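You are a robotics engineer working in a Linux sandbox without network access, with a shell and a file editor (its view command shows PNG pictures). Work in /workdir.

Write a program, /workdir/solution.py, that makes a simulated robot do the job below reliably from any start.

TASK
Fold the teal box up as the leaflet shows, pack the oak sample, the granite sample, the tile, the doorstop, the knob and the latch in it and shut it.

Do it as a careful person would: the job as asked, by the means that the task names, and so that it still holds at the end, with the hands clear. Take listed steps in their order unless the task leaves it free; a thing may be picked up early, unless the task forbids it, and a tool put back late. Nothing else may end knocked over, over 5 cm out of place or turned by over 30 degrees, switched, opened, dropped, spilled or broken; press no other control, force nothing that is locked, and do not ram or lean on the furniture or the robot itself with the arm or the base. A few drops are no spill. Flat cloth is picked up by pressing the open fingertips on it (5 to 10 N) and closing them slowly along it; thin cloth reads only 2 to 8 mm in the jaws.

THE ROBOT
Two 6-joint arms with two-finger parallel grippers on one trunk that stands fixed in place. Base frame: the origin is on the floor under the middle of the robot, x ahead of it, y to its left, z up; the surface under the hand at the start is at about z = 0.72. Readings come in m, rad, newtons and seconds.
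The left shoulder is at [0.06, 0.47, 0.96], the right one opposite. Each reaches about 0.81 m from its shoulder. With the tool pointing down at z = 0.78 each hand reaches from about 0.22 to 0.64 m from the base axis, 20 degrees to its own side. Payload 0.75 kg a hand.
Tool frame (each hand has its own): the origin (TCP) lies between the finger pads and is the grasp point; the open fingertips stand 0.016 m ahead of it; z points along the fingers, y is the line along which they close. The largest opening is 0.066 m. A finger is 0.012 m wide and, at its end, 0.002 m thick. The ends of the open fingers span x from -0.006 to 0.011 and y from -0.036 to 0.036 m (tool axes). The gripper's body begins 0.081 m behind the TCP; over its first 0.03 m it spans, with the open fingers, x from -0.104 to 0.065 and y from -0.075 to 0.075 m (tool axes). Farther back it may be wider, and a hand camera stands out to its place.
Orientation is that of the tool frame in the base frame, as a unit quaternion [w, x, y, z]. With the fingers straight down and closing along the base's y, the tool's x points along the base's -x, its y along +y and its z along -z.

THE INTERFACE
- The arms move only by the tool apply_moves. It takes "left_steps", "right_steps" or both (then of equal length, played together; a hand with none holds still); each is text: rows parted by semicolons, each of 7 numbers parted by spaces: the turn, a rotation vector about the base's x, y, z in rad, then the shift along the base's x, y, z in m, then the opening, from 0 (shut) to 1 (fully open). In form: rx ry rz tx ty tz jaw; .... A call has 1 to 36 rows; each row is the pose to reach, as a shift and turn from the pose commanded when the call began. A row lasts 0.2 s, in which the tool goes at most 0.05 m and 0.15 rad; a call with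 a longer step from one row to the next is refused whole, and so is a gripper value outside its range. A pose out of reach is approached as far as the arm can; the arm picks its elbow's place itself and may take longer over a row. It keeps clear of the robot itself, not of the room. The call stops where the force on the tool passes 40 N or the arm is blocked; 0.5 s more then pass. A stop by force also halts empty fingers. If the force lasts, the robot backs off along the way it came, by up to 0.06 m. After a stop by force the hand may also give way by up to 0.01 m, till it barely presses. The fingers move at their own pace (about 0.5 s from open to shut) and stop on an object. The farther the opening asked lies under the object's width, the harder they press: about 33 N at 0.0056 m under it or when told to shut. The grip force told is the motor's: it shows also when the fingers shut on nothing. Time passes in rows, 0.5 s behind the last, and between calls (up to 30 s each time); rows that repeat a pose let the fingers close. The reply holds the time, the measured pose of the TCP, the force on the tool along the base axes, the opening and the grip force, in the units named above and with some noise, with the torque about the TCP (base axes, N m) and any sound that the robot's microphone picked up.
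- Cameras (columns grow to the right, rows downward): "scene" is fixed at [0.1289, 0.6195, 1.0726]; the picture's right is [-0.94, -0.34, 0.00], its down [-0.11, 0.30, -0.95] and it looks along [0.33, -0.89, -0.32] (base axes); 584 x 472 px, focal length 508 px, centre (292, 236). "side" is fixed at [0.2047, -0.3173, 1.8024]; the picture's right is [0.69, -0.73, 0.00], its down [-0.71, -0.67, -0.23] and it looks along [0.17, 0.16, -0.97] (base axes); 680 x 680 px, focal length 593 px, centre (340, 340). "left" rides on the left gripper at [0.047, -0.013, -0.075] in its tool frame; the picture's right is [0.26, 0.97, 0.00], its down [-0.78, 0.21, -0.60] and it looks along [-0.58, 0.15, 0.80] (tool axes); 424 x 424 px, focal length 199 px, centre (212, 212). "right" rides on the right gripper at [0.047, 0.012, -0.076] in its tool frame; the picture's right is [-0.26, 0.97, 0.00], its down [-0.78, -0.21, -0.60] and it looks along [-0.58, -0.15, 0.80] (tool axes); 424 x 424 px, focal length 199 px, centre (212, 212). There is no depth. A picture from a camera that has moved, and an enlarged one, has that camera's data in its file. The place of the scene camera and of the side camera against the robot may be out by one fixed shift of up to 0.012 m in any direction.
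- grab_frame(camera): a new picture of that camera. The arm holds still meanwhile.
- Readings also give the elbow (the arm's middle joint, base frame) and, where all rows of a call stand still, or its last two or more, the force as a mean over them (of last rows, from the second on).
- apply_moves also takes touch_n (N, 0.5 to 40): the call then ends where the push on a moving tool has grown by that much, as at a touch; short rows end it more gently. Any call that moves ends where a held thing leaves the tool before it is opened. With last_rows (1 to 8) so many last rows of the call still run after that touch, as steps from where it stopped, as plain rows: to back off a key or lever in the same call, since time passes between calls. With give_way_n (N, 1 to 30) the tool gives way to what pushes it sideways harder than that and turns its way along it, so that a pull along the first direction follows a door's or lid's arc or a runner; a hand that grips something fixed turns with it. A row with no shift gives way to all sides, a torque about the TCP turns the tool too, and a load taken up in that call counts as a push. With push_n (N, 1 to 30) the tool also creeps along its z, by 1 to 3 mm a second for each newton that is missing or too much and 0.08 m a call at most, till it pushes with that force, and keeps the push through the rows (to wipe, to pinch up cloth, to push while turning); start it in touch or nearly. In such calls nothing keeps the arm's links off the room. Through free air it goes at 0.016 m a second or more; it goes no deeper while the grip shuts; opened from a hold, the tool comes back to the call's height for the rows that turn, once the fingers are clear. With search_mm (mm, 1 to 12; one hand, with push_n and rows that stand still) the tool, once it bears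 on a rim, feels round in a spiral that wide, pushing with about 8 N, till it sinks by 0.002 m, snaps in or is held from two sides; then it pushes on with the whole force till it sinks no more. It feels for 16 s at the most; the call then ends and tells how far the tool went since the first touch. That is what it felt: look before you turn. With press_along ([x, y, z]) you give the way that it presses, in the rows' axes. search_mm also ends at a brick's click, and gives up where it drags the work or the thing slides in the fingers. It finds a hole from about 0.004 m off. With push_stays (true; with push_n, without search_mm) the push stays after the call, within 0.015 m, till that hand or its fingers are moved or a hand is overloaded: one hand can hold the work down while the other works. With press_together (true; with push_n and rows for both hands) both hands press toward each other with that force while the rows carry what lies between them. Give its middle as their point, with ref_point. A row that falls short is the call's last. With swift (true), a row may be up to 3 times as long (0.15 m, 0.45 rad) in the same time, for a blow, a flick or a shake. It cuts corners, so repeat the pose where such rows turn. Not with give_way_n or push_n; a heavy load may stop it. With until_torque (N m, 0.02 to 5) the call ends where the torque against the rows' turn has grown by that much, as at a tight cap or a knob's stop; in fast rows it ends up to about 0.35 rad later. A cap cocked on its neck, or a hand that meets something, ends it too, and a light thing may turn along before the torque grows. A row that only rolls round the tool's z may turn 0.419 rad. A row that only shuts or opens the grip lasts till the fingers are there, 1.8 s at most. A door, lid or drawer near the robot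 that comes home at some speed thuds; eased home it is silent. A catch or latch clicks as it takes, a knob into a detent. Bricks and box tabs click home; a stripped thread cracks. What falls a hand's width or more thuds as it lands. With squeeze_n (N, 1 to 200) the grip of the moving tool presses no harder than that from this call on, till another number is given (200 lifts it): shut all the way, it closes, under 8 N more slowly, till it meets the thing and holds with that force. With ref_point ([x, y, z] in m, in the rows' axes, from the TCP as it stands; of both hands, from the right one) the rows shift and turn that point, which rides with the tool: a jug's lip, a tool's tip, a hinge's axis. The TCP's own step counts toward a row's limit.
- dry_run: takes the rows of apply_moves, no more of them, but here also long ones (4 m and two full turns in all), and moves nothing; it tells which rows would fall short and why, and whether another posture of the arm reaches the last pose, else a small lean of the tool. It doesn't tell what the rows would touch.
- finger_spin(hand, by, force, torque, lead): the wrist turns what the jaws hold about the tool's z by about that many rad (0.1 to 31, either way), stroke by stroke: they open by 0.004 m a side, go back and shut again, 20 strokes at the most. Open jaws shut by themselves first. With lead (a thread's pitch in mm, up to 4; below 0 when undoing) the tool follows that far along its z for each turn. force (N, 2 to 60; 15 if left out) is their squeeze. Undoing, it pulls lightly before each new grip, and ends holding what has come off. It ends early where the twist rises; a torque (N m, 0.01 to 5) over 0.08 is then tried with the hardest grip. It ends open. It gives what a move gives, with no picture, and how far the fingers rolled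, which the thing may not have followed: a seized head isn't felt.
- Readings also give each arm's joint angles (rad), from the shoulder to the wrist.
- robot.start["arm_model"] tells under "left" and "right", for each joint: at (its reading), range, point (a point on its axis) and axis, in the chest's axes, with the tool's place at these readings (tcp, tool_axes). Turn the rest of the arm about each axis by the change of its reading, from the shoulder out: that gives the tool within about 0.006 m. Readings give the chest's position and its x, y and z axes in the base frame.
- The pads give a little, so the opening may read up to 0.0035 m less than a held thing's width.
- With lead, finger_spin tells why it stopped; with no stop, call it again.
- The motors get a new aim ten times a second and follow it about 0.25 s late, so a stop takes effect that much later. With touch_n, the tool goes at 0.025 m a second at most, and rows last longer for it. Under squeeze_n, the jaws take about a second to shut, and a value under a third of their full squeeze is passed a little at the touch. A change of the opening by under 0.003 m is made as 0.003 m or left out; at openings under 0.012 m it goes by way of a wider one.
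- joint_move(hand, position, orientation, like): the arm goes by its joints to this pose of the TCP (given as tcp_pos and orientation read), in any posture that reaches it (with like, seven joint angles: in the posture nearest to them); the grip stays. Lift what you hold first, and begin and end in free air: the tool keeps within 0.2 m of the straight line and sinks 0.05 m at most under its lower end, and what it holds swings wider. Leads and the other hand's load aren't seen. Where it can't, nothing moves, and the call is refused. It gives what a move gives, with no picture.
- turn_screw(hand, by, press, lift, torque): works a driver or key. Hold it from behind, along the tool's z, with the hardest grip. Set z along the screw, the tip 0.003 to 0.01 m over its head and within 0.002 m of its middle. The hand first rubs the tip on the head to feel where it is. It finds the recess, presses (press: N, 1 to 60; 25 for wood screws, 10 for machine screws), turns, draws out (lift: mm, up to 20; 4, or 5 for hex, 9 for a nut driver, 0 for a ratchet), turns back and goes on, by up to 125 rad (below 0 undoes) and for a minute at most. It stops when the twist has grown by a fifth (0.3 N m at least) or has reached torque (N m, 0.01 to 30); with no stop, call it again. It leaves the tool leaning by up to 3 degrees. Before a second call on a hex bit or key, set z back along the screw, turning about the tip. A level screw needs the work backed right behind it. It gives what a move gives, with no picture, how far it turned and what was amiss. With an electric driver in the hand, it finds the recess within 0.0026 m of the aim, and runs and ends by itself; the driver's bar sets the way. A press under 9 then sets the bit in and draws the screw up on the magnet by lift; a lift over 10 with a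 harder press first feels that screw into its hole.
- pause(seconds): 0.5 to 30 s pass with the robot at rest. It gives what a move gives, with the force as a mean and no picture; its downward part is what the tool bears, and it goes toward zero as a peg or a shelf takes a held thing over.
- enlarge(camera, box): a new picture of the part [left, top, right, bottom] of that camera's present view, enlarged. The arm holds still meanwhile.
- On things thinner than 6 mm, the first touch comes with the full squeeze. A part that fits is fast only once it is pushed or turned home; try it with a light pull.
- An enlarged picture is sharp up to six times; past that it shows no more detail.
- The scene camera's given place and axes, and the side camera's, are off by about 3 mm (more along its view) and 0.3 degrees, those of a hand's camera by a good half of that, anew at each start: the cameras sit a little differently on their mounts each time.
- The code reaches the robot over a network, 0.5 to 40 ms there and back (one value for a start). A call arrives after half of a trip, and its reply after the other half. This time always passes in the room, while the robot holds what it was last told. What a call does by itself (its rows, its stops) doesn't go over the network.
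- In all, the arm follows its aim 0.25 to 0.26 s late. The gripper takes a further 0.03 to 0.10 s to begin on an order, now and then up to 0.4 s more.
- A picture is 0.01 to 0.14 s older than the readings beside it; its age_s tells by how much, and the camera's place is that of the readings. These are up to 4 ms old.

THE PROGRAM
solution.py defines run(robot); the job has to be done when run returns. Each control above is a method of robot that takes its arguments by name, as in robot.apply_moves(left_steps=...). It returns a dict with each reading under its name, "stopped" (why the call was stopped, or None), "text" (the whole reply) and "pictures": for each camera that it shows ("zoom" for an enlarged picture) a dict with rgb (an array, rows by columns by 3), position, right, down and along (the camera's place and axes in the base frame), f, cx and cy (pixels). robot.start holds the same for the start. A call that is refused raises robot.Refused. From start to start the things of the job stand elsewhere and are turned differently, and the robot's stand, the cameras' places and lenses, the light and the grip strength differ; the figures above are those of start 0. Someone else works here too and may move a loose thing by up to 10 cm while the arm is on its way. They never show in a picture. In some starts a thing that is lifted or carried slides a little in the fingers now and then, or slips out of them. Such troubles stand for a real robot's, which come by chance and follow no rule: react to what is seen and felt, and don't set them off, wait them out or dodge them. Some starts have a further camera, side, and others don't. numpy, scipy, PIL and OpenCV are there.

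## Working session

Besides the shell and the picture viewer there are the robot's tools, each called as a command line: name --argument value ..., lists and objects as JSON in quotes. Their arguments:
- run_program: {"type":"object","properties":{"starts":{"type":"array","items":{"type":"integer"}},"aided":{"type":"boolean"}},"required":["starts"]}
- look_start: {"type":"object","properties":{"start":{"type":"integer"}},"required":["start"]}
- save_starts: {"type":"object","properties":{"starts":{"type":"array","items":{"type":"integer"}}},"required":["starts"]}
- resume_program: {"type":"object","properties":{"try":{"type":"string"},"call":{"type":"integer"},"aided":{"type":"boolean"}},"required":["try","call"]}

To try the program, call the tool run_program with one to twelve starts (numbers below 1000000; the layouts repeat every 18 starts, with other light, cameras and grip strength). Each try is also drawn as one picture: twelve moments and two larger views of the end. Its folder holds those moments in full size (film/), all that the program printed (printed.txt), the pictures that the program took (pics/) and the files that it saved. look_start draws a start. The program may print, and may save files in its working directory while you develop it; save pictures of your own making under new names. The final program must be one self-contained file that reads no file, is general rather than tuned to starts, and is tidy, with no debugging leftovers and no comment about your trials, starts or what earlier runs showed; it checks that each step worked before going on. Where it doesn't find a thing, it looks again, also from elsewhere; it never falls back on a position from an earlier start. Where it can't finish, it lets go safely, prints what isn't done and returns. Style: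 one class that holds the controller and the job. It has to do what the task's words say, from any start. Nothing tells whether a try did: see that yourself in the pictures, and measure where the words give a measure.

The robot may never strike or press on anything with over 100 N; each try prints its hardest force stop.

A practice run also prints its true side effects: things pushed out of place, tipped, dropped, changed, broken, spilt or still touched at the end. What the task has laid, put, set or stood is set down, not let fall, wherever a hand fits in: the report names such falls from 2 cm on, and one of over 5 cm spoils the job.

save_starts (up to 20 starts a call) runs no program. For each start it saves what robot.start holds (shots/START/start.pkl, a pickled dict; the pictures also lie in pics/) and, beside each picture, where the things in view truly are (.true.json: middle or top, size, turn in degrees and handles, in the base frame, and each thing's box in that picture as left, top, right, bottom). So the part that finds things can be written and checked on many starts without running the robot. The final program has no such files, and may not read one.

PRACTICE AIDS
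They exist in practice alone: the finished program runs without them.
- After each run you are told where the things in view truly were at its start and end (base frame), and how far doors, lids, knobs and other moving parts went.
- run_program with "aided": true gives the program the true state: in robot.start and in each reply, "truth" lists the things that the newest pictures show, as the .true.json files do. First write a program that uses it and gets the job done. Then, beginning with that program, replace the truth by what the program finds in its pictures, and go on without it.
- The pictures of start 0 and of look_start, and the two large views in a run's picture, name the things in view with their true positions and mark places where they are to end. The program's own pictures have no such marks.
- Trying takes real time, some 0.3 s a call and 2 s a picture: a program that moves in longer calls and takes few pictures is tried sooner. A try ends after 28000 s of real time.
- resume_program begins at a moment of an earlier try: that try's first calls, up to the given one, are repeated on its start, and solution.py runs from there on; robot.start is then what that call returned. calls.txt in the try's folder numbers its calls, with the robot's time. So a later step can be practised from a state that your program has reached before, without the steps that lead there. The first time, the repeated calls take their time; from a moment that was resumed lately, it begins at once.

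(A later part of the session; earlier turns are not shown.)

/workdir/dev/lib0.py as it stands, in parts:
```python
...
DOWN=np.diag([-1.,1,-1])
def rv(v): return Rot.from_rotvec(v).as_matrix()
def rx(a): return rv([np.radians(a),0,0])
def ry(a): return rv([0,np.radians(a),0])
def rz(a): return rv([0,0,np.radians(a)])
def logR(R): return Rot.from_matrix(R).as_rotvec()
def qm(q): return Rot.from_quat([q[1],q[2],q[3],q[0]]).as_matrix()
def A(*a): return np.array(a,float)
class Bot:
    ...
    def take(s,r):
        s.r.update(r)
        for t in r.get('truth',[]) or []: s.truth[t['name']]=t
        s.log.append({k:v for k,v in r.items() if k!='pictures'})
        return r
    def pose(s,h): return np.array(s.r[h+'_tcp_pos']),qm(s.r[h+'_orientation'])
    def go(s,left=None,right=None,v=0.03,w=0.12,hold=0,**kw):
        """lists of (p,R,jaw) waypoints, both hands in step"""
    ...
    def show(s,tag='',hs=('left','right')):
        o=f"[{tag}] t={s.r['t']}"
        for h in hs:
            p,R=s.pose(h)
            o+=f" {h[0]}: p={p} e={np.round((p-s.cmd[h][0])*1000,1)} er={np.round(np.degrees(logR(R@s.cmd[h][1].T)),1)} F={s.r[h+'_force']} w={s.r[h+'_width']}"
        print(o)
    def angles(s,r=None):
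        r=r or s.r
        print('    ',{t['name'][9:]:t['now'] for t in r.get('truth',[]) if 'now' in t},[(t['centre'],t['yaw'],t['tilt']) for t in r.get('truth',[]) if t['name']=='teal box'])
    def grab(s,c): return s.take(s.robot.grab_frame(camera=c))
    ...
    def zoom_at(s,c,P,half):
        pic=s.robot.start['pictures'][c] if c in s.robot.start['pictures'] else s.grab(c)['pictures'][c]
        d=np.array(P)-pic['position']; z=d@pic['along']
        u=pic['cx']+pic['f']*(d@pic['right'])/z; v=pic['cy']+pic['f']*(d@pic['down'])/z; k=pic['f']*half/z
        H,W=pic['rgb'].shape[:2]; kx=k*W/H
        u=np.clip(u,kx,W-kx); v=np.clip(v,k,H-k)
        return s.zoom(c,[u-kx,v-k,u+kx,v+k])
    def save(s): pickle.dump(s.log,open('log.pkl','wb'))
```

View /workdir/v/a.png

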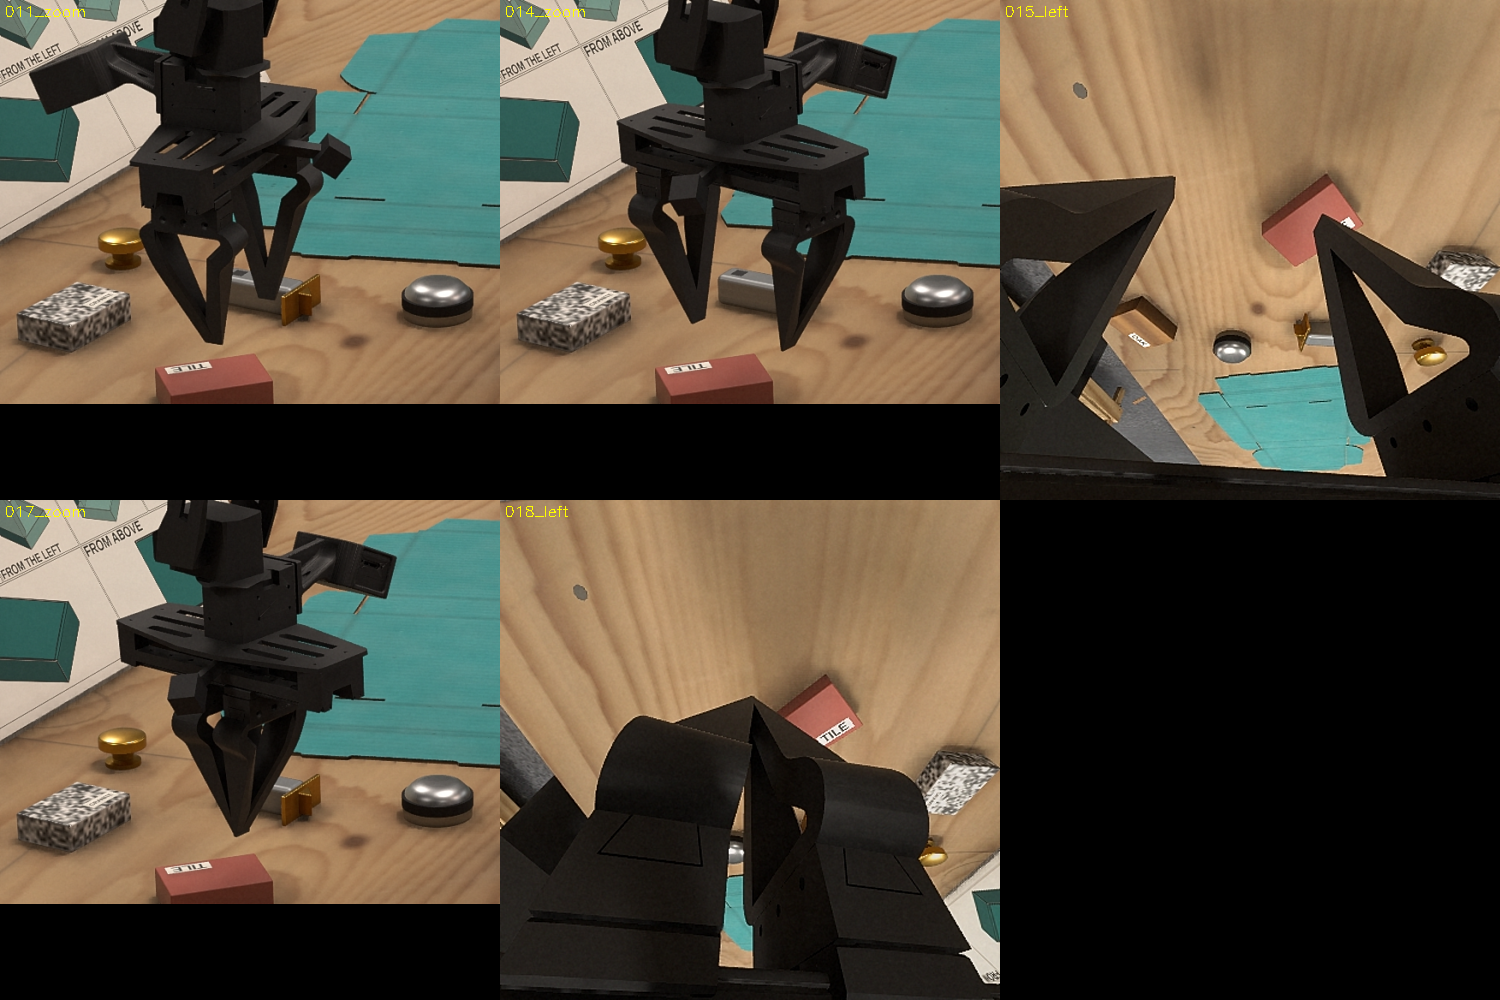

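```bash
cd /workdir/dev && cat > vis0.py <<'EOF'
import cv2
THICK=0.003
def mirror(poly): return [(-x,y) for x,y in poly][::-1]
def sym(half): return half+mirror(half)
def _panels():
    P={'floor':(None,None,None,sym([(96.5,-101.5),(96.5,101.5)])),
       'front':('floor',(0,101.5),(0,1),sym([(96.5,101.5),(98,107),(98,150.5)])),
       'rim':('front',(0,150.5),(0,1),sym([(93.8,150.5),(93.8,157.3)])),
       'inner':('rim',(0,157.3),(0,1),sym([(93.8,157.3),(91,203.5),(71,203.5),(69,206.3),(38,206.3),(36,203.5)])),
       'back':('floor',(0,-101.5),(0,-1),sym([(96.3,-151),(96.3,-101.5)])),
       'lid':('back',(0,-151),(0,-1),sym([(92.5,-344),(92.5,-151)])),
       'tuck':('lid',(0,-343),(0,-1),sym([(75.5,-385),(86,-343)]))}
    half={'side':('floor',(96.5,0),(1,0),[(96.5,-99),(145.5,-99),(145.5,99),(96.5,99)]),
          'fear':('side',(0,98.2),(0,1),[(100,98.2),(143.7,98.2),(143.7,136.5),(134.5,157),(100,157)]),
          'bear':('side',(0,-98.2),(0,-1),[(100,-155),(134.3,-155),(143.5,-135.5),(143.5,-98.2),(100,-98.2)]),
          'wing':('lid',(91,0),(1,0),[(91,-337.5),(133,-321.5),(133,-202),(122,-181),(114,-170.5),(107,-164),(100,-160),(91,-157.5)])}
    for n,(par,h,d,poly) in half.items():
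        for s,k in(('+',1),('-',-1)):
            P[n+s]=(par+s if par=='side' else par,(k*h[0],h[1]),(k*d[0],d[1]),poly if k>0 else mirror(poly))
    return {n:(par,h and A(h[0],h[1],THICK*500)/1000,d and A(d[1],-d[0],0),np.array(poly)/1000) for n,(par,h,d,poly) in P.items()}
PANELS=_panels()
def frames(ang):
    F={}
    for n,(par,h,ax,_) in PANELS.items():
        if par is None: F[n]=(np.eye(3),np.zeros(3)); continue
        R=rv(ax*np.radians(ang.get(n,0.))); Rp,tp=F[par]
        F[n]=(Rp@R,tp+Rp@(h-R@h))
    return F
def _samples(step=0.004):
    pts=[];tan=[];own=[]
    for i,(n,(_,_,_,poly)) in enumerate(PANELS.items()):
        for a,b in zip(poly,np.roll(poly,-1,0)):
            L=np.linalg.norm(b-a)
            if L<0.006: continue
            k=max(1,int(L/step)-1)
            for t in (np.arange(k)+1)/(k+1):
                for z in(0,THICK):
                    pts.append([*(a+t*(b-a)),z]);tan.append([*(b-a)/L,0]);own.append(i)
    return np.array(pts),np.array(tan),np.array(own)
EDGE,EDGE_DIR,EDGE_OF=_samples()
class Cam:
    def __init__(s,pic):
        s.rgb=pic['rgb']; s.p=np.array(pic['position'],float); s.f=pic['f']; s.c=A(pic['cx'],pic['cy'])-.5
        s.R=Rot.from_matrix(np.array([pic['right'],pic['down'],pic['along']],float).T).as_matrix()
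    def moved(s,d,about):
        import copy; o=copy.copy(s); Q=rv(d[3:]); o.R=Q@s.R; o.p=about+d[:3]+Q@(s.p-about); return o
    def proj(s,P):
        q=(P-s.p)@s.R
        return s.c+s.f*q[...,:2]/np.maximum(q[...,2:],1e-3),q[...,2]
    def ray(s,uv):
        uv=np.asarray(uv,float); return np.concatenate([(uv-s.c)/s.f,np.ones(uv.shape[:-1]+(1,))],-1)@s.R.T
    def on_plane(s,uv,z):
        d=s.ray(uv); return s.p+d*((z-s.p[2])/d[...,2])[...,None]
def world_frames(pose,ang):
    B=rz(pose[2]); o=A(pose[0],pose[1],.72)
    return [(B@R,o+B@t) for R,t in frames(ang).values()]
def place(F,P,own):
    R=np.array([f[0] for f in F]); t=np.array([f[1] for f in F])
    return np.einsum('nij,nj->ni',R[own],P)+t[own]
def inside(poly,q):
    a=poly[:,None,:]; b=np.roll(poly,-1,0)[:,None,:]
    with np.errstate(divide='ignore',invalid='ignore'):
        x=a[...,0]+(q[:,1]-a[...,1])*(b[...,0]-a[...,0])/(b[...,1]-a[...,1])
    return (((a[...,1]>q[:,1])!=(b[...,1]>q[:,1]))&(q[:,0]<x)).sum(0)%2==1
def hits(F,o,d):
    """depth of the nearest panel along rays o+t d, and which"""
    best=np.full(len(d),np.inf); who=np.full(len(d),-1)
    for i,((R,t),pan) in enumerate(zip(F,PANELS.values())):
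        ol=(o-t)@R; dl=d@R
        for z in(0,THICK):
            with np.errstate(divide='ignore',invalid='ignore'): k=(z-ol[2])/dl[:,2]
            m=(k>0)&(k<best); 
            if m.any():
                m[m]=inside(pan[3],ol[:2]+k[m,None]*dl[m,:2]); best[m]=k[m]; who[m]=i
    return best,who
def sample(img,uv): return cv2.remap(img,uv[...,0].astype('f'),uv[...,1].astype('f'),cv2.INTER_LINEAR,borderMode=cv2.BORDER_REPLICATE)
def tealness(rgb):
    f=cv2.GaussianBlur(rgb.astype('f'),(0,0),.7)
    return (f[...,1]-f[...,0])/(f[...,1]+f[...,0]+20),f
def outline(cam,F):
    P=place(F,EDGE,EDGE_OF); uv,z=cam.proj(P)
    u2,_=cam.proj(place(F,EDGE+1e-4*EDGE_DIR,EDGE_OF)); t=u2-uv; t/=np.linalg.norm(t,axis=1,keepdims=True)+1e-12
    n=t[:,::-1]*[1,-1]
    H,W=cam.rgb.shape[:2]
    ok=(z>.02)&(uv>3).all(1)&(uv[:,0]<W-4)&(uv[:,1]<H-4)
    idx=np.flatnonzero(ok); uv=uv[idx]; n=n[idx]
    a=hits(F,cam.p,cam.ray(uv+.05*n))[1]>=0; b=hits(F,cam.p,cam.ray(uv-.05*n))[1]>=0
    n[a]*=-1; k=a!=b
    idx,uv,n=idx[k],uv[k],n[k]
    # top and bottom edge of one place: keep the outer
    d=np.full(len(EDGE),np.nan); full,_=cam.proj(P)
    k=((uv-full[idx^1])*n).sum(1)>=0
    idx,uv,n=idx[k],uv[k],n[k]
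    k=np.ones(len(idx),bool)
    for o in(1.5,3.5): k&=hits(F,cam.p,cam.ray(uv+o*n))[1]<0
    return idx[k],uv[k],n[k]
def match(cam,F,reach):
    if not hasattr(cam,'teal'): cam.teal,cam.img=tealness(cam.rgb)
    idx,uv,n=outline(cam,F)
    if not len(idx): return idx,uv,n
    s=np.arange(-reach-3,reach+3.01,.5); line=uv[:,None]+s[:,None]*n[:,None]
    T=sample(cam.teal,line); C=sample(cam.img,line)
    G=C[...,1]-C[...,0]; V=C.max(-1); wood=(C[...,0]-C[...,2])/(C[...,0]+C[...,2]+20)
    k=5
    score=(G[:,k-2:-k-2]-G[:,k+2:len(s)-k+2])*(T[:,:-2*k]>.12)*(T[:,2*k:]<.03)*((V[:,2*k:]>55)|(wood[:,2*k:]>.2))
    score=score*np.exp(-.5*(s[k:-k]/reach)**2)
    j=score.argmax(1); good=score.max(1)>6; j=j+k; r=np.arange(len(j))
    win=G[r[:,None],j[:,None]+np.arange(-k,k+1)]; dg=np.maximum(win[:,:-1]-win[:,1:],0)**2
    off=s[j]+(dg*(np.arange(-k,k)+.5)*.5).sum(1)/(dg.sum(1)+1e-9)
    return idx[good],(uv+off[:,None]*n)[good],n[good]
def fit(cams,abouts,pose,ang,free={},pose_sd=(1e-5,1e-5,1e-3),cam_sd=(.01,3.),reaches=(25,15,8,5,3,2,2)):
    names=list(free); nc=len(cams)
    for c in cams:
        if not hasattr(c,'teal'): c.teal,c.img=tealness(c.rgb)
    sd=np.concatenate([pose_sd,[free[n] for n in names]]+[[cam_sd[0]]*3+[np.radians(cam_sd[1])]*3]*nc)
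    x=np.zeros(len(sd)); m=3+len(names)
    def unpack(x):
        y=x*sd; a=dict(ang)
        for n,v in zip(names,y[3:m]): a[n]=a.get(n,0)+v
        return np.array(pose)+y[:3],a,[c.moved(y[m+6*i:m+6*i+6],abouts[i]) for i,c in enumerate(cams)]
    for reach in reaches:
        p,a,cs=unpack(x); F=world_frames(p,a); M=[match(c,F,reach) for c in cs]
        def res(x):
            p,a,cs=unpack(x); F=world_frames(p,a)
            return np.concatenate([((c.proj(place(F,EDGE[i],EDGE_OF[i]))[0]-uv)*n).sum(1) for c,(i,uv,n) in zip(cs,M)])
        r=res(x); J=np.array([(res(x+1e-3*e)-r)/1e-3 for e in np.eye(len(x))]).T; dx=np.zeros(len(x))
        for _ in range(6):
            w=1/(1+((r+J@dx)/(reach*.3))**2)/(1+reach*.3)**2
            Hs=J.T@(w[:,None]*J)+np.eye(len(x)); dx=-np.linalg.solve(Hs,J.T@(w*r)+x)
        x=x+dx
    r=res(x); p,a,cs=unpack(x)
    return dict(pose=p,ang=a,cams=cs,d=(x*sd)[m:].reshape(-1,6),n=int((abs(r)<1).sum()),N=len(r),rms=float(np.sqrt(np.mean(np.minimum(r**2,4)))) if len(r) else 9,M=M,r=r,sd=np.sqrt(np.diag(np.linalg.inv(Hs)))*sd)
def draw(cam,pose,ang,M=None,k=2):
    im=cv2.resize(cam.rgb,None,fx=k,fy=k,interpolation=cv2.INTER_CUBIC); F=world_frames(pose,ang)
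    P=place(F,EDGE,EDGE_OF); uv,z=cam.proj(P); d=P-cam.p; vis=(hits(F,cam.p,d)[0]>.995)&(z>.02)
    for u in uv[vis]:
        if abs(u).max()<3000: cv2.circle(im,tuple(np.round((u+.5)*k-.5).astype(int)),0,(255,0,0),-1)
    if M is not None:
        for u in M[1]: cv2.circle(im,tuple(np.round((u+.5)*k-.5).astype(int)),1,(255,255,0),-1)
    return im
EOF
cat > off.py <<'EOF'
import json,glob,sys,os
from PIL import Image
exec(open('/workdir/dev/lib0.py').read()); exec(open('/workdir/dev/vis0.py').read())
def loadpic(f):
    j=json.load(open(f[:-4]+'.json')); j['rgb']=np.array(Image.open(f).convert('RGB')); return j
def grid(ims,cols,out):
    H=max(i.shape[0] for i in ims); W=max(i.shape[1] for i in ims)
    ims=[np.pad(i,((0,H-i.shape[0]),(0,W-i.shape[1]),(0,0))) for i in ims]; ims+=[ims[0]*0]*(-len(ims)%cols)
    Image.fromarray(np.vstack([np.hstack(ims[i:i+cols]) for i in range(0,len(ims),cols)])).save(out)
EOF
cat > /tmp/a.py <<'EOF'
exec(open('/workdir/dev/off.py').read())
for run in ['005_start6','005_start24']:
    log=pickle.load(open(f'/workdir/runs/{run}/log.pkl','rb'))
    fs=sorted(f for f in glob.glob(f'/workdir/runs/{run}/pics/*.png') if '000_' not in f)
    grabs=[i for i,r in enumerate(log) if i and 'right_tcp_pos' not in r]
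    if not grabs: grabs=[i for i,r in enumerate(log) if i and r['t']-log[i-1]['t']<.25]
    ims=[];out=[]
    for f,g in zip(fs,grabs):
        h=f.split('_')[-1][:-4]; r=log[g-1]; p=np.array(r[h+'_tcp_pos']); R=qm(r[h+'_orientation'])
        c=Cam(loadpic(f)); t=time.time()
        o=fit([c],[p],(.447,-.156,10),{})
        d=o['d'][0]
        print(f[-13:],o['n'],o['N'],'%.2f'%o['rms'],'dp',np.round(d[:3]*1e3,1),'dr',np.round(np.degrees(d[3:]),2),'tool',np.round(np.degrees(R.T@d[3:]),2),'sd',np.round(o['sd'][3:6]*1e3,1),np.round(r[h+'_joint angles'],2))
        ims.append(draw(o['cams'][0],o['pose'],{},o['M'][0],1)); out.append((h,r,d,o['sd'][3:]))
    pickle.dump(out,open(f'/workdir/dev/cal_{run}.pkl','wb'))
grid(ims[:12],4,'/workdir/v/a.png'); print(time.time()-t)
EOF
python3 /tmp/a.py
```

```text
002_right.png 187 187 0.22 dp [ 3.6 -0.6 -3.3] dr [-1.21 -0.94  0.86] tool [ 1.36 -0.72 -0.86] sd [1.9 1.6 0.5] [0.68 0.51 0.   1.14 0.01 1.5  0.51]
004_right.png 99 99 0.11 dp [ 2.6 -0.8 -3.6] dr [-0.97 -1.18  1.42] tool [ 1.15 -0.98 -1.44] sd [3.5 3.4 0.9] [0.68 0.58 0.   1.35 0.01 1.21 0.5 ]
006_right.png 81 81 0.15 dp [ 4.6  1.8 -3.7] dr [-1.06 -0.55  1.59] tool [ 1.13 -0.34 -1.6 ] sd [2.9 7.2 4.6] [0.68 0.72 0.   1.42 0.01 1.   0.5 ]
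009_right.png 167 169 0.25 dp [ 3.6  1.2 -3.2] dr [-0.73 -0.61  2.01] tool [ 0.85 -0.48 -2.  ] sd [0.2 1.2 1. ] [0.8  0.5  0.   1.88 0.01 0.77 0.62]
011_right.png 118 118 0.12 dp [ 1.1  3.6 -3.4] dr [-0.83 -0.46  2.04] tool [ 0.31  0.97 -2.  ] sd [0.8 1.9 2.2] [ 0.8   0.5   0.    1.86  0.02  0.8  -0.96]
014_right.png 137 137 0.17 dp [ 2.3  8.2 -1.4] dr [-0.57 -0.77  2.  ] tool [ 0.67 -0.31 -2.09] sd [0.6 2.7 1.4] [ 0.98  0.41  0.    2.18 -1.07  0.4   0.19]
016_right.png 102 102 0.07 dp [-0.8  1.9 -4.5] dr [-0.84 -0.6   1.81] tool [ 0.45  1.74 -1.06] sd [2.2 2.8 4.1] [ 0.69  0.76  0.    1.46  0.26  1.41 -1.16]
019_right.png 156 160 0.28 dp [-0.1 -1.1 -2.9] dr [-0.79 -0.7   1.94] tool [-0.6  -0.89 -1.93] sd [0.5 2.7 2.3] [ 0.82  0.49  0.    1.88 -0.03  0.79  2.24]
021_right.png 176 183 0.30 dp [-1.  -1.1 -3.2] dr [-1.38 -0.73  1.09] tool [-0.51 -1.48 -1.08] sd [0.8 1.8 1.6] [ 0.6   1.16  0.    0.56 -0.02  1.43  2.  ]
024_right.png 96 96 0.08 dp [ 0.3  4.2 -3.5] dr [-1.42 -0.62  0.94] tool [ 0.36  1.54 -0.88] sd [1.5 2.9 4.6] [ 0.59  1.21  0.    0.46  0.02  1.5  -1.16]
026_right.png 99 99 0.08 dp [ 1.1  6.5 -1.3] dr [-1.37 -0.62  1.42] tool [ 0.37  0.67 -1.92] sd [2.8 3.2 3.5] [ 0.66  0.84  0.    1.34 -0.4   0.58 -0.8 ]
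029_right.png 85 85 0.15 dp [ 2.5 -1.6 -0.8] dr [-0.67 -0.42  1.93] tool [ 0.73 -0.28 -1.93] sd [2.1 3.4 3.6] [0.87 0.96 0.   0.97 0.   1.21 0.69]
031_right.png 86 86 0.14 dp [-0.2  2.1 -5.5] dr [-0.89 -0.75  1.62] tool [ 1.04  0.27 -1.68] sd [2.5 3.2 2.3] [0.72 0.84 0.   1.36 0.65 0.79 0.12]
033_right.png 79 79 0.14 dp [ 2.7 -0.8 -1.5] dr [-0.81 -0.84  0.96] tool [ 0.95 -0.92 -0.72] sd [2.5 2.1 3.3] [ 0.94  1.23  0.    0.44 -0.2   1.67  0.76]
036_right.png 69 69 0.19 dp [ 4.   1.6 -4.8] dr [-1.42 -0.65  1.23] tool [ 1.53 -0.32 -1.23] sd [3.  4.4 1.8] [0.24 0.54 0.   1.73 0.09 0.89 0.01]
038_right.png 179 179 0.12 dp [ 1.3  4.  -3.6] dr [-1.36 -0.07  1.83] tool [-0.18  1.51 -1.71] sd [0.9 0.9 0.3] [ 0.26  0.56  0.    1.66  0.03  1.01 -1.5 ]
/042_left.png 70 70 0.12 dp [-2.9 -0.5  3.4] dr [ 0.28 -1.3  -0.49] tool [-0.05 -1.33  0.48] sd [4.1 6.1 4. ] [ 0.93  0.5   0.    1.33 -0.01  1.32  1.1 ]
/044_left.png 245 245 0.15 dp [-2.1  1.5  2.9] dr [ 0.4  -1.33 -0.41] tool [-1.   -0.62  0.84] sd [1.  0.4 0.8] [0.95 0.66 0.   1.26 0.18 0.92 0.16]
/047_left.png 189 194 0.22 dp [-2.4  4.3  1.6] dr [ 0.44 -1.28 -0.34] tool [-0.83 -0.42  1.04] sd [0.5 2.  0.6] [ 0.95  0.82  0.    1.3   0.52  0.52 -0.14]
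/049_left.png 177 177 0.11 dp [-0.7  6.1  0.5] dr [ 0.44 -1.13 -0.11] tool [-0.77  0.25  0.91] sd [2.4 4.  0.4] [ 0.89  1.03  0.    0.97  0.74  0.56 -1.03]
/052_left.png 130 130 0.10 dp [-1.8  2.9  0.9] dr [ 0.55 -1.27 -0.53] tool [-0.3  -0.61  1.32] sd [5.8 5.9 4. ] [0.89 1.04 0.   0.98 0.7  0.53 0.57]
/054_left.png 213 214 0.17 dp [-2.1  7.7  0.1] dr [ 0.69 -0.97 -0.28] tool [-0.59  0.52  0.94] sd [0.8 0.5 0.3] [ 0.79  0.78  0.    1.52  1.2   0.46 -1.62]
002_right.png 188 188 0.22 dp [ 1.7  2.4 -1.3] dr [-1.27 -1.08  1.09] tool [ 1.45 -0.85 -1.06] sd [1.8 1.5 0.5] [0.68 0.54 0.   1.11 0.01 1.51 0.51]
004_right.png 107 107 0.10 dp [ 1.3  3.  -1.8] dr [-1.19 -1.14  1.53] tool [ 1.35 -0.91 -1.56] sd [2.3 2.6 0.8] [0.68 0.58 0.   1.34 0.01 1.21 0.51]
006_right.png 72 72 0.12 dp [ 2.8  3.6 -1. ] dr [-1.1  -0.47  1.96] tool [ 1.14 -0.25 -1.97] sd [3.  7.4 4.9] [0.68 0.72 0.   1.41 0.01 1.   0.5 ]
009_right.png 167 169 0.24 dp [ 1.5  3.8 -1.3] dr [-0.79 -0.76  2.28] tool [ 0.93 -0.62 -2.27] sd [0.2 1.2 1.1] [0.81 0.5  0.   1.87 0.01 0.78 0.62]
011_right.png 117 117 0.12 dp [-1.6  0.4 -1.3] dr [-0.49 -0.61  2.28] tool [ 0.52  0.67 -2.25] sd [0.8 2.  2.2] [ 0.8   0.5   0.    1.86  0.03  0.81 -0.96]
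014_right.png 140 140 0.18 dp [-0.8  4.6 -1.5] dr [-0.46 -0.92  2.38] tool [ 0.83 -0.57 -2.38] sd [0.6 2.8 1.5] [ 0.98  0.41  0.    2.17 -1.06  0.4   0.19]
016_right.png 105 105 0.08 dp [-2.1 -1.2 -1.3] dr [-0.42 -0.49  1.95] tool [ 0.42  1.43 -1.4 ] sd [2.2 2.9 4.3] [ 0.69  0.76  0.    1.46  0.26  1.42 -1.16]
019_right.png 151 155 0.27 dp [ 3.8  1.3 -0.7] dr [-0.89 -0.59  2.15] tool [-0.47 -0.97 -2.15] sd [0.6 2.9 2.5] [ 0.82  0.48  0.    1.87 -0.03  0.79  2.24]
021_right.png 181 187 0.29 dp [ 3.2  1.  -1.2] dr [-1.52 -0.58  1.34] tool [-0.35 -1.59 -1.33] sd [0.8 1.9 1.6] [ 0.6   1.16  0.    0.56 -0.02  1.43  2.  ]
024_right.png 93 93 0.09 dp [-2.   1.2 -2. ] dr [-1.02 -0.66  1.22] tool [ 0.47  1.16 -1.19] sd [1.6 3.  4.8] [ 0.59  1.22  0.    0.45  0.02  1.51 -1.16]
026_right.png 92 92 0.08 dp [-1.8  3.4 -0.8] dr [-1.22 -0.74  1.7 ] tool [ 0.52  0.43 -2.11] sd [3.  3.3 3.9] [ 0.66  0.84  0.    1.34 -0.39  0.58 -0.8 ]
029_right.png 85 85 0.12 dp [0.7 2.  0.5] dr [-0.83 -0.79  1.9 ] tool [ 0.96 -0.63 -1.9 ] sd [2.4 3.1 3.7] [0.86 0.97 0.   0.94 0.   1.23 0.69]
031_right.png 84 84 0.11 dp [-2.1  3.3 -1.4] dr [-0.67 -0.86  2.17] tool [ 0.86  0.42 -2.24] sd [2.6 3.4 2.5] [0.71 0.83 0.   1.36 0.65 0.79 0.12]
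033_right.png 84 84 0.13 dp [0.9 1.7 0.8] dr [-0.92 -0.76  1.36] tool [ 1.04 -0.94 -1.14] sd [3.2 2.4 3.9] [ 0.94  1.23  0.    0.44 -0.2   1.67  0.76]
036_right.png 75 75 0.20 dp [ 1.9  3.8 -2.3] dr [-1.4  -0.5   1.86] tool [ 1.49 -0.13 -1.85] sd [3.  4.4 1.9] [0.24 0.54 0.   1.73 0.09 0.89 0.02]
038_right.png 172 172 0.12 dp [-0.7  0.6 -1.1] dr [-1.08 -0.16  2.05] tool [-0.04  1.27 -1.95] sd [0.9 0.9 0.3] [ 0.26  0.56  0.    1.65  0.02  1.02 -1.49]
/042_left.png 73 73 0.13 dp [ 2.2 -0.9 -0.9] dr [ 0.51 -1.25 -0.28] tool [-0.28 -1.32  0.27] sd [4.  5.8 3.8] [ 0.92  0.49  0.    1.34 -0.    1.32  1.1 ]
/044_left.png 240 240 0.14 dp [ 2.1 -4.4 -0.4] dr [ 0.46 -1.21 -0.23] tool [-1.02 -0.54  0.64] sd [1.2 0.4 0.9] [0.95 0.66 0.   1.26 0.19 0.92 0.16]
/047_left.png 174 174 0.12 dp [ 1.7 -1.2  0.1] dr [ 0.45 -1.07 -0.17] tool [-0.8  -0.33  0.79] sd [0.7 2.1 0.7] [ 0.95  0.82  0.    1.29  0.54  0.53 -0.15]
/049_left.png 171 171 0.12 dp [-0.7 -0.2  0.3] dr [ 0.46 -1.07 -0.09] tool [-0.75  0.28  0.86] sd [2.3 3.7 0.4] [ 0.89  1.03  0.    0.97  0.73  0.56 -1.02]
/052_left.png 124 124 0.10 dp [ 3.1 -1.  -1.9] dr [ 0.77 -1.09 -0.01] tool [-0.55 -0.87  0.85] sd [4.7 5.8 3.6] [0.89 1.04 0.   0.97 0.71 0.54 0.56]
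/054_left.png 201 201 0.15 dp [-2.   0.6  0.2] dr [ 0.78 -0.96 -0.19] tool [-0.65  0.62  0.87] sd [1.2 1.1 0.3] [ 0.79  0.78  0.    1.52  1.19  0.47 -1.61]
1.5942211151123047
```

View /workdir/v/a.png

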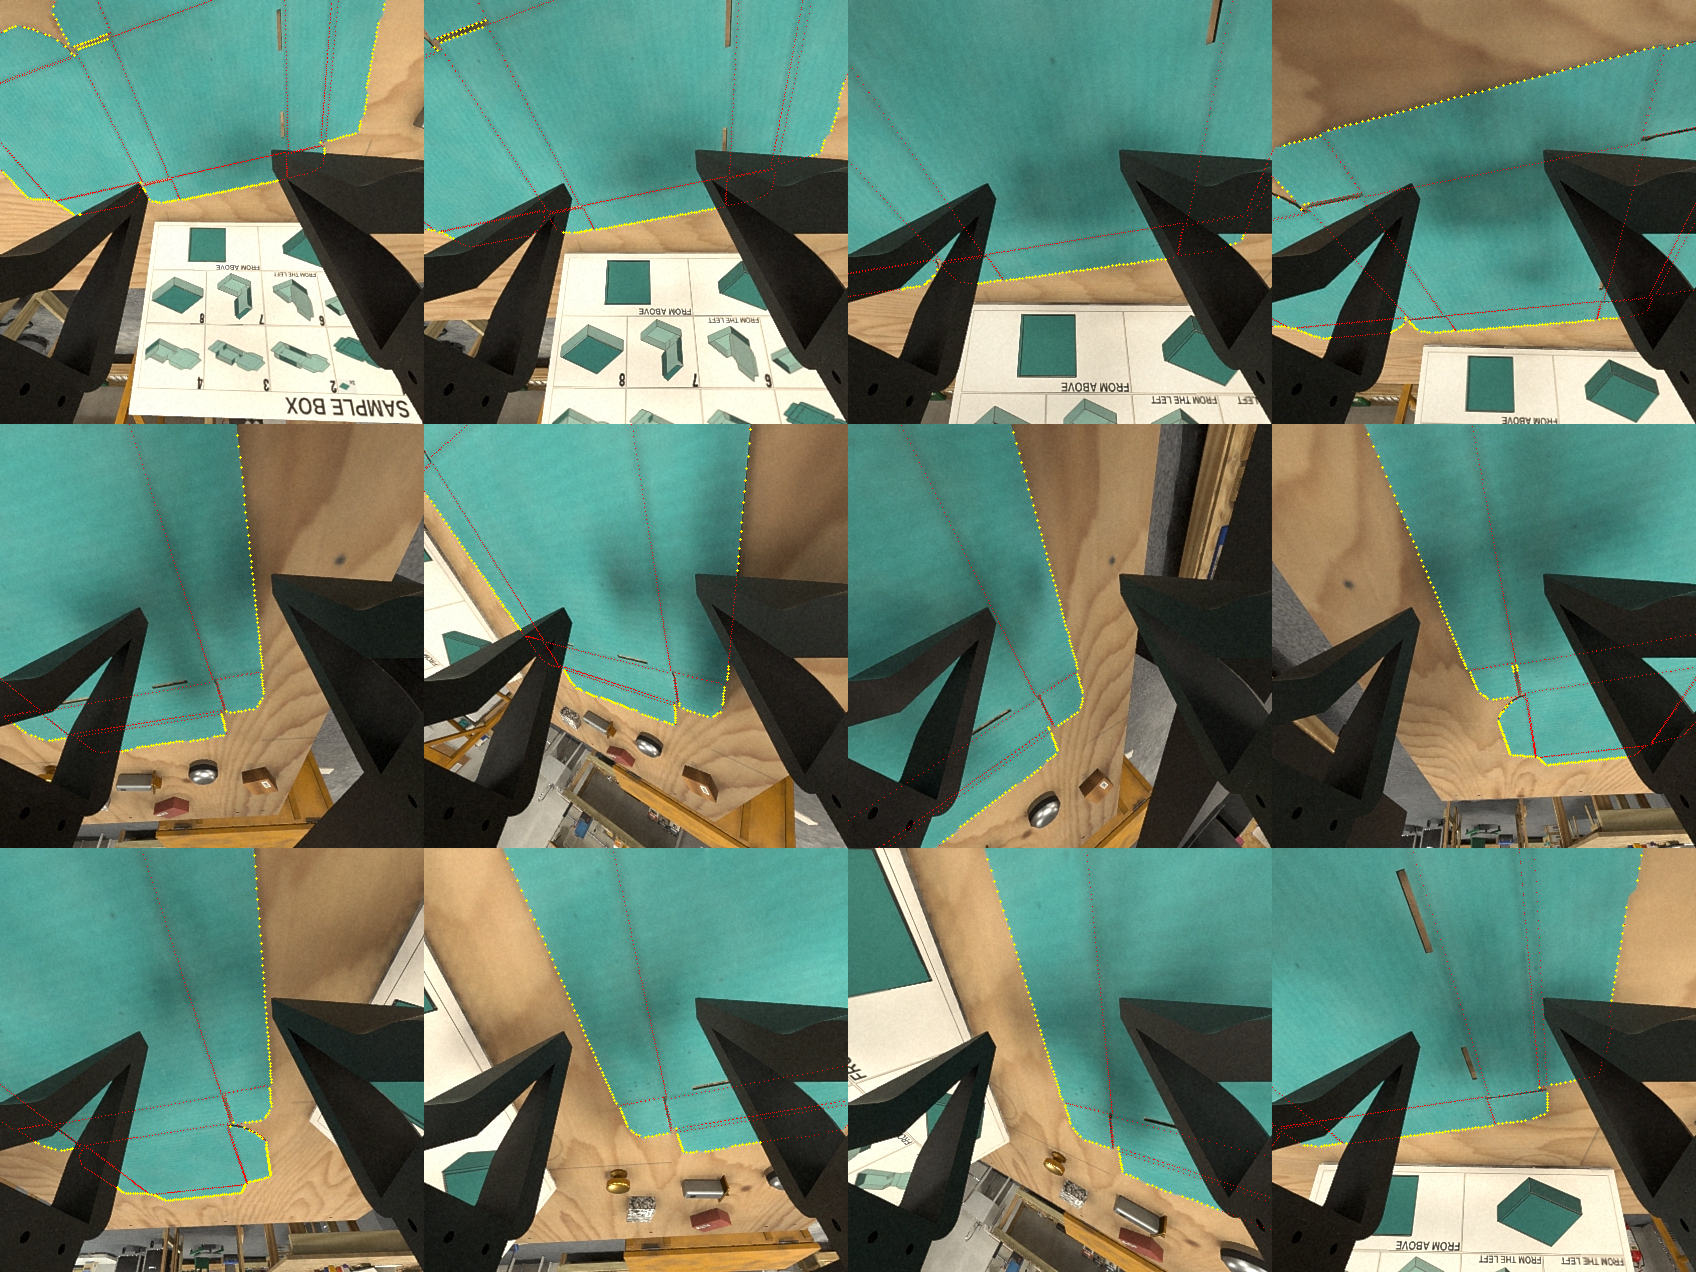

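```bash
cd /workdir/dev && cat > kin0.py <<'EOF'
class Kin:
    def __init__(s,start,h):
        m=start['arm_model'][h]; k=[0,1,3,4,5,6]
        C=np.array(start['chest axes'],float).T; c=np.array(start['chest position'],float)
        C=np.eye(3); c=A(0,0,.96)
        s.at=np.array(m['at'])[k]; s.lim=np.array(m['range'])[k]
        s.pt=np.array(m['point'])[k]@C.T+c; s.ax=np.array(m['axis'])[k]@C.T; s.ax/=np.linalg.norm(s.ax,axis=1,keepdims=True)
        s.p0=C@m['tcp']+c; s.R0=C@Rot.from_matrix(np.array(m['tool_axes']).T).as_matrix()
    def fk(s,q,full=False):
        Rs=Rot.from_rotvec(s.ax*(q-s.at)[:,None]).as_matrix(); R=np.eye(3); t=np.zeros(3); ax=np.empty((6,3)); pt=np.empty((6,3))
        for i in range(6):
            ax[i]=R@s.ax[i]; pt[i]=R@s.pt[i]+t
            R=R@Rs[i]; t=pt[i]-R@s.pt[i]
        p=R@s.p0+t
        if full: return p,R@s.R0,np.vstack([np.cross(ax,p-pt).T,ax.T]),pt
        return p,R@s.R0
    def ik(s,p,R,q):
        q=np.array(q,float)
        for _ in range(40):
            pp,RR,J,_=s.fk(q,True); e=np.r_[p-pp,logR(R@RR.T)]
            if abs(e).max()<2e-5: break
            d=np.linalg.solve(J.T@J+1e-5*np.eye(6),J.T@e); q=q+d*min(1,.4/abs(d).max())
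        return q,np.linalg.norm(e[:3])+.2*np.linalg.norm(e[3:])
def jq(r,h): return np.array(r[h+'_joint angles'])[[0,1,3,4,5,6]]
EOF
echo "exec(open('/workdir/dev/kin0.py').read())" >> off.py
cat > /tmp/a.py <<'EOF'
exec(open('/workdir/dev/off.py').read())
from scipy.optimize import least_squares
for run in ['005_start6','005_start24']:
    log=pickle.load(open(f'/workdir/runs/{run}/log.pkl','rb')); cal=pickle.load(open(f'cal_{run}.pkl','rb'))
    K={h:Kin(log[0],h) for h in('left','right')}
    B=rz(10); P=lambda x,y,z:A(.447,-.156,.72)+B@A(x,y,z)
    T=[(0,0,.25,0,0,0),(0,0,.15,0,0,0),(0,0,.06,0,0,0),(-.11,0,.06,0,0,0),(-.11,0,.06,90,0,0),(-.11,0,.06,90,0,-30),(-.11,0,.06,90,0,30),(-.11,0,.06,-90,0,0),(.11,0,.06,-90,0,0),(.11,0,.06,90,0,0),(.11,0,.06,90,0,-30),(0,.12,.06,0,0,0),(0,.12,.06,0,30,0),(0,.12,.06,0,-20,0),(0,-.2,.08,0,0,0),(0,-.2,.08,90,0,0)]+[(-.05,.25,.2,0,0,0),(-.05,.15,.15,-50,-20,0),(-.05,.1,.08,-50,-35,0),(0,.05,.08,-90,-45,0),(0,.05,.08,0,-45,0),(0,.15,.08,-90,-45,0)]
    last=None
    for (h,r,d,sd),(x,y,z,a,tx,ty) in zip(cal,T):
        q=jq(r,h); p,R,J,_=K[h].fk(q,True); qc,_=K[h].ik(P(x,y,z),B@rx(tx)@ry(ty)@rz(a)@DOWN,q)
        tau=J.T@np.r_[r[h+'_force'],r[h+'_ft_torque']]
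        if run=='005_start6': print(h[0],'fk',np.round((p-r[h+'_tcp_pos'])*1e3,1),'qc-q',np.round((qc-q)*1e3),'dq',np.sign(np.round(q-last,2)) if last is not None else '','tau',np.round(tau,2))
        else: print(h[0],'qc-q',np.round((qc-q)*1e3),'tau',np.round(tau,2))
        last=q
    for hand in('right','left'):
        D=[c for c in cal if c[0]==hand]
        def res(x):
            o=[]
            for h,r,d,sd in D:
                q=jq(r,h); p,R,J,pt=K[h].fk(q,True)
                g=np.array([sum(m*np.cross(c-pt[j],[0,0,-1])@J[3:,j] for m,c,first in((.8,(pt[1]+pt[2])/2,1),(.7,pt[3],2),(.9,p-R[:,2]*.13,4)) if j<=first) for j in range(6)])*9.81
                dq=x[:6]+np.r_[0,x[12]*g[1],x[13]*g[2],x[14]*g[3],x[15]*g[4],0]
                e=J@dq; w=R@x[9:12]; e[:3]+=R@x[6:9]+np.cross(w,-R@A(.047,0,-.075)); e[3:]+=w
                o.append((e-d)/np.r_[[.0005]*3,[.002]*3])
            return np.r_[np.concatenate(o),x[:6]/.03,x[6:9]/.003,x[9:12]/.003,x[12:]/.01]
        s=least_squares(res,np.zeros(16)); print(hand,'dq',np.round(s.x[:6]*1e3,1),'cam',np.round(s.x[6:12]*1e3,1),'comp',np.round(s.x[12:]*1e3,1),'rms',np.sqrt((s.fun[:-16].reshape(-1,6)**2).mean(0))*[.5,.5,.5,.11,.11,.11])
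EOF
python3 /tmp/a.py
```

```text
r fk [-0.1 -0.3 -0.4] qc-q [  3.   8.  -8. -10.   0.  -5.] dq  tau [0.17 0.33 1.88 0.02 1.47 0.02]
r fk [ 0.1 -0.1  0.1] qc-q [  3.  19. -13. -10.   5.   3.] dq [ 0.  1.  1.  0. -1. -1.] tau [ 0.22 -1.09 -0.73  0.08 -0.02 -0.01]
r fk [-0.5  0.1 -0. ] qc-q [  3.  22. -16. -12.   4.   7.] dq [ 0.  1.  1.  0. -1.  0.] tau [-0.05 -0.57 -0.58 -0.01 -0.16  0.01]
r fk [ 0.2 -0.1 -0.4] qc-q [ 13.  -2. -10. -11.   0.  18.] dq [ 1. -1.  1.  0. -1.  1.] tau [-0.22  0.62 -1.21 -0.13 -0.88 -0.02]
r fk [ 0.1  0.1 -0. ] qc-q [ 11.   0.   4. -25. -32.  24.] dq [ 0.  0. -1.  1.  1. -1.] tau [0.01 0.15 0.2  0.05 0.16 0.02]
r fk [-0.1  0.4 -0.1] qc-q [  19.    4.    3. -102.   13.  122.] dq [ 1. -1.  1. -1. -1.  1.] tau [ 0.51  0.44 -1.31 -0.12 -0.62  0.  ]
r fk [ 0.1 -0.3 -0.2] qc-q [  6.   3.  -5. -12. -23.   2.] dq [-1.  1. -1.  1.  1. -1.] tau [-0.18  0.36  1.39 -0.35  0.73 -0.01]
r fk [-0.  -0.3 -0.6] qc-q [ -6.  12. -12.  27. -15. -33.] dq [ 1. -1.  1. -1. -1.  1.] tau [0.19 0.84 1.69 0.13 0.68 0.02]
r fk [ 0.   0.2 -0. ] qc-q [ -7.  17. -27.  20.   4. -13.] dq [-1.  1. -1.  1.  1. -1.] tau [ 0.44  1.1   2.23  0.13  2.12 -0.03]
r fk [ 0.1 -0.9 -0.1] qc-q [  4. -36.  71. -18. -69.   5.] dq [-1.  1. -1.  1.  1. -1.] tau [0.61 1.57 2.18 0.19 1.95 0.02]
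r fk [-0.1 -0.3 -0.1] qc-q [  9. -26.  14. -72. -30.  75.] dq [ 1. -1.  1. -1. -1.  1.] tau [ 0.33  0.41 -2.06 -0.03 -1.36  0.05]
r fk [-0.2  0.2  0. ] qc-q [  2.  25. -51.  -1.  31.   6.] dq [ 1.  1. -1.  1.  1.  1.] tau [ 0.23 -0.34  0.6   0.05  0.69 -0.02]
r fk [ 0.1 -0.1 -0.2] qc-q [  0. -18. -16.  -9.   4.   6.] dq [-1. -1.  1.  1. -1. -1.] tau [-0.44  0.4  -1.69  0.12 -1.26 -0.05]
r fk [-0.3  0.6  0.3] qc-q [  13.  303. -597.  -61.  328.  -63.] dq [ 1.  1. -1. -1.  1.  1.] tau [-0.09  1.21  1.89  0.19  1.86  0.02]
r fk [ 0.  -0.4 -0.1] qc-q [ 34.  -7. -14. -87.   4.  83.] dq [-1. -1.  1.  1. -1. -1.] tau [-0.34  0.17 -1.75 -0.11 -1.18 -0.03]
r fk [-0.   0.2  0.4] qc-q [  14.  -26.   60.  -31. -121.   22.] dq [ 1.  1. -1. -1.  1. -1.] tau [-0.29  0.17  1.56 -0.08  0.92  0.05]
l fk [-0.5 -0.7  0.4] qc-q [-5.  6. -8. 11. -2. -2.] dq [ 1. -1. -1. -1.  1.  1.] tau [ 0.47  0.31  1.73  0.23  1.14 -0.01]
l fk [1.  0.2 0.9] qc-q [  1.  10. -23.   1.   6.  -0.] dq [ 1.  1. -1.  1. -1. -1.] tau [ 0.14  0.4   1.92 -0.15  1.38 -0.03]
l fk [0.1 0.2 0.3] qc-q [  4.  10. -21.  -9.   1.  13.] dq [ 0.  1.  1.  1. -1. -1.] tau [ 0.13 -0.27  0.82 -0.11  0.67 -0.05]
l fk [0.6 0.4 0.3] qc-q [  3.   1. -18. -29.  -7.  25.] dq [-1.  1. -1.  1.  1. -1.] tau [ 0.55 -0.2   1.17 -0.11  0.86 -0.01]
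l fk [ 0.   0.2 -0.2] qc-q [ -1.  -3. -26.   9.  19. -10.] dq [ 0.  0.  1. -1. -1.  1.] tau [-0.53  0.27 -0.14 -0.02 -0.16  0.02]
l fk [-0.2 -0.4 -0.4] qc-q [  0. -25.  -2. -11. -16.   8.] dq [-1. -1.  1.  1. -1. -1.] tau [-0.01  1.13 -0.8   0.07 -0.61 -0.05]
right dq [ 10.5   8.8 -12.1 -26.    4.3  -4.3] cam [-2.9 -1.3  2.9 -1.3  0.4  0. ] comp [-0.6  1.5  2.   2. ] rms [0.4597 0.8161 0.6819 0.1401 0.2253 0.2128]
left dq [  3.6 -11.2  11.2 -15.5 -13.9  -2.6] cam [ 2.6 -0.5 -4.1 -2.5 -1.6  0.1] comp [ 0.8 -0.3  6.8 -3.3] rms [0.8722 0.7838 0.6246 0.117  0.1212 0.1471]
r qc-q [  2. -28.  25.  -7.  -9.  -4.] tau [ 0.28 -0.1  -1.97  0.12 -1.78  0.04]
r qc-q [ 2. 16. -3. -9.  2. -2.] tau [ 0.52 -1.02 -0.7   0.15 -0.01 -0.02]
r qc-q [  2.  22. -11.  -9.   1.   3.] tau [ 0.23 -1.42 -0.93  0.06 -0.06  0.  ]
r qc-q [ 7. -2. -6. -8. -2. 15.] tau [ 0.14  0.52 -1.39  0.07 -0.95  0.01]
r qc-q [  9.   2.   6. -31. -39.  28.] tau [-0.27  0.43  0.7  -0.06  0.29  0.03]
r qc-q [  16.    8.    6. -112.    6.  127.] tau [ 0.02  0.5  -1.25 -0.16 -0.39  0.02]
r qc-q [  6.   7.  -0. -11. -28.  -5.] tau [ 0.12  0.31  1.8  -0.29  1.11 -0.02]
r qc-q [ -5.  16.  -5.  27. -22. -28.] tau [0.   0.35 1.51 0.04 0.74 0.01]
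r qc-q [ -5.  16. -30.  22.   4. -13.] tau [-0.08  0.95  2.16 -0.06  2.13  0.01]
r qc-q [  2. -40.  84. -22. -72.   3.] tau [0.55 1.43 1.99 0.18 1.81 0.03]
r qc-q [ 11. -24.  18. -79. -31.  79.] tau [ 0.27  0.78 -1.56 -0.06 -1.13  0.  ]
r qc-q [  4.  16. -23.  -1.  10.   3.] tau [ 0.01  0.97  2.48 -0.04  1.86 -0.01]
r qc-q [  2. -14. -14.  -9.   4.   1.] tau [-0.31  0.55 -1.44  0.15 -1.13 -0.01]
r qc-q [  13.  303. -591.  -58.  325.  -63.] tau [-0.08  0.9   1.72  0.13  1.86  0.  ]
r qc-q [ 27.  -7. -12. -87.   6.  74.] tau [-0.37  0.26 -1.41 -0.11 -0.93  0.01]
r qc-q [  11.  -26.   65.  -25. -128.   14.] tau [-0.42  0.31  1.11 -0.14  0.67  0.03]
l qc-q [ -1.  11. -17.   6.  -0.  -0.] tau [ 0.02  0.14  1.72  0.02  1.39 -0.02]
l qc-q [  1.  10. -21.  -8.   2.   5.] tau [-0.12  0.41  1.81 -0.2   1.24  0.01]
l qc-q [  3.   8. -12. -26.  -2.  27.] tau [ 0.31 -0.83 -0.82  0.11 -0.17 -0.03]
l qc-q [  1.   3. -18. -19.  -9.  16.] tau [-0.29 -0.67  0.99 -0.17  0.82 -0.01]
l qc-q [  1.  -4. -23.  -3.  17.   0.] tau [-1.24 -0.15 -0.73  0.03 -0.56  0.07]
l qc-q [  3. -25.   4.  -1. -23.   1.] tau [-0.35  1.19 -1.    0.08 -0.87 -0.05]
right dq [  8.5   9.5 -11.1 -24.7   5.6 -11.6] cam [-0.6  2.4  0.9  0.9 -2.  -0.2] comp [-0.5  0.6  0.7 -1.9] rms [0.5163 0.6233 0.6992 0.132  0.1678 0.1306]
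left dq [  4.   -5.4   2.8 -16.7 -12.4   2.6] cam [-2.1 -1.5 -0.2 -3.5 -1.4  0. ] comp [ 0.5  0.7  8.6 -7.3] rms [0.8453 1.1068 0.5996 0.089  0.1001 0.0654]
```

```bash
cd /workdir/dev && cat > e3.py <<'EOF'
def run(robot):
    b=Bot(robot); h='right'; K=Kin(robot.start,h)
    c=np.array(b.truth['teal box']['centre']); yaw=b.truth['teal box']['yaw']-180; B=rz(yaw)
    P=lambda x,y,z:A(c[0],c[1],.72)+B@A(x,y,z)
    def rep(tag,p,R):
        pm,Rm=b.pose(h); q=jq(b.r,h); qc,_=K.ik(*b.cmd[h],q); J=K.fk(q,True)[2]
        print(tag,b.r['t'],'err',np.round((pm-p)*1e3,1),np.round(np.degrees(logR(Rm@R.T)),1),'qc-q',np.round((qc-q)*1e3),'F',b.r[h+'_force'])
    for (x,y,z,a,tx,ty) in [(-.11,0,.06,90,0,0),(.11,0,.06,90,0,-30),(0,.12,.06,0,0,0)]:
        p,R=P(x,y,z),B@rx(tx)@ry(ty)@rz(a)@DOWN
        b.go(right=(p,R,1)); rep('go',p,R)
        for i in range(2): b.take(robot.pause(seconds=1)); rep('pause',p,R)
        for i in range(4):
            pm,Rm=b.pose(h); b.go(right=(b.cmd[h][0]+p-pm,R@Rm.T@b.cmd[h][1],1)); rep('fix',p,R)
    for d in [A(0,0,-.002)]*5+[A(0,0,.002)]*5+[A(.002,0,0)]*4+[A(-.002,0,0)]*4+[A(0,.002,0)]*4+[A(0,-.002,0)]*4:
        p=p+d; b.go(right=(b.cmd[h][0]+d,None,1)); rep(str(d),p,R)
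    # finger shape
    sc=robot.start['pictures']['scene']; T=A(.33,.25,1.0); al=T-sc['position']; al/=np.linalg.norm(al)
    z=np.cross(al,np.cross([0,0,-1],al)); z/=np.linalg.norm(z)
    for a in(0,90):
        x=-al; R=np.array([x,np.cross(z,x),z]).T@rz(a)
        b.go(left=(T,R,1)); b.show('f',['left']); r=b.zoom_at('scene',T-.04*z,.07); r=b.zoom_at('scene',T-.08*z,.14)
    b.save()
EOF
./mk lib0.py kin0.py e3.py
```

```text
(no output)
```

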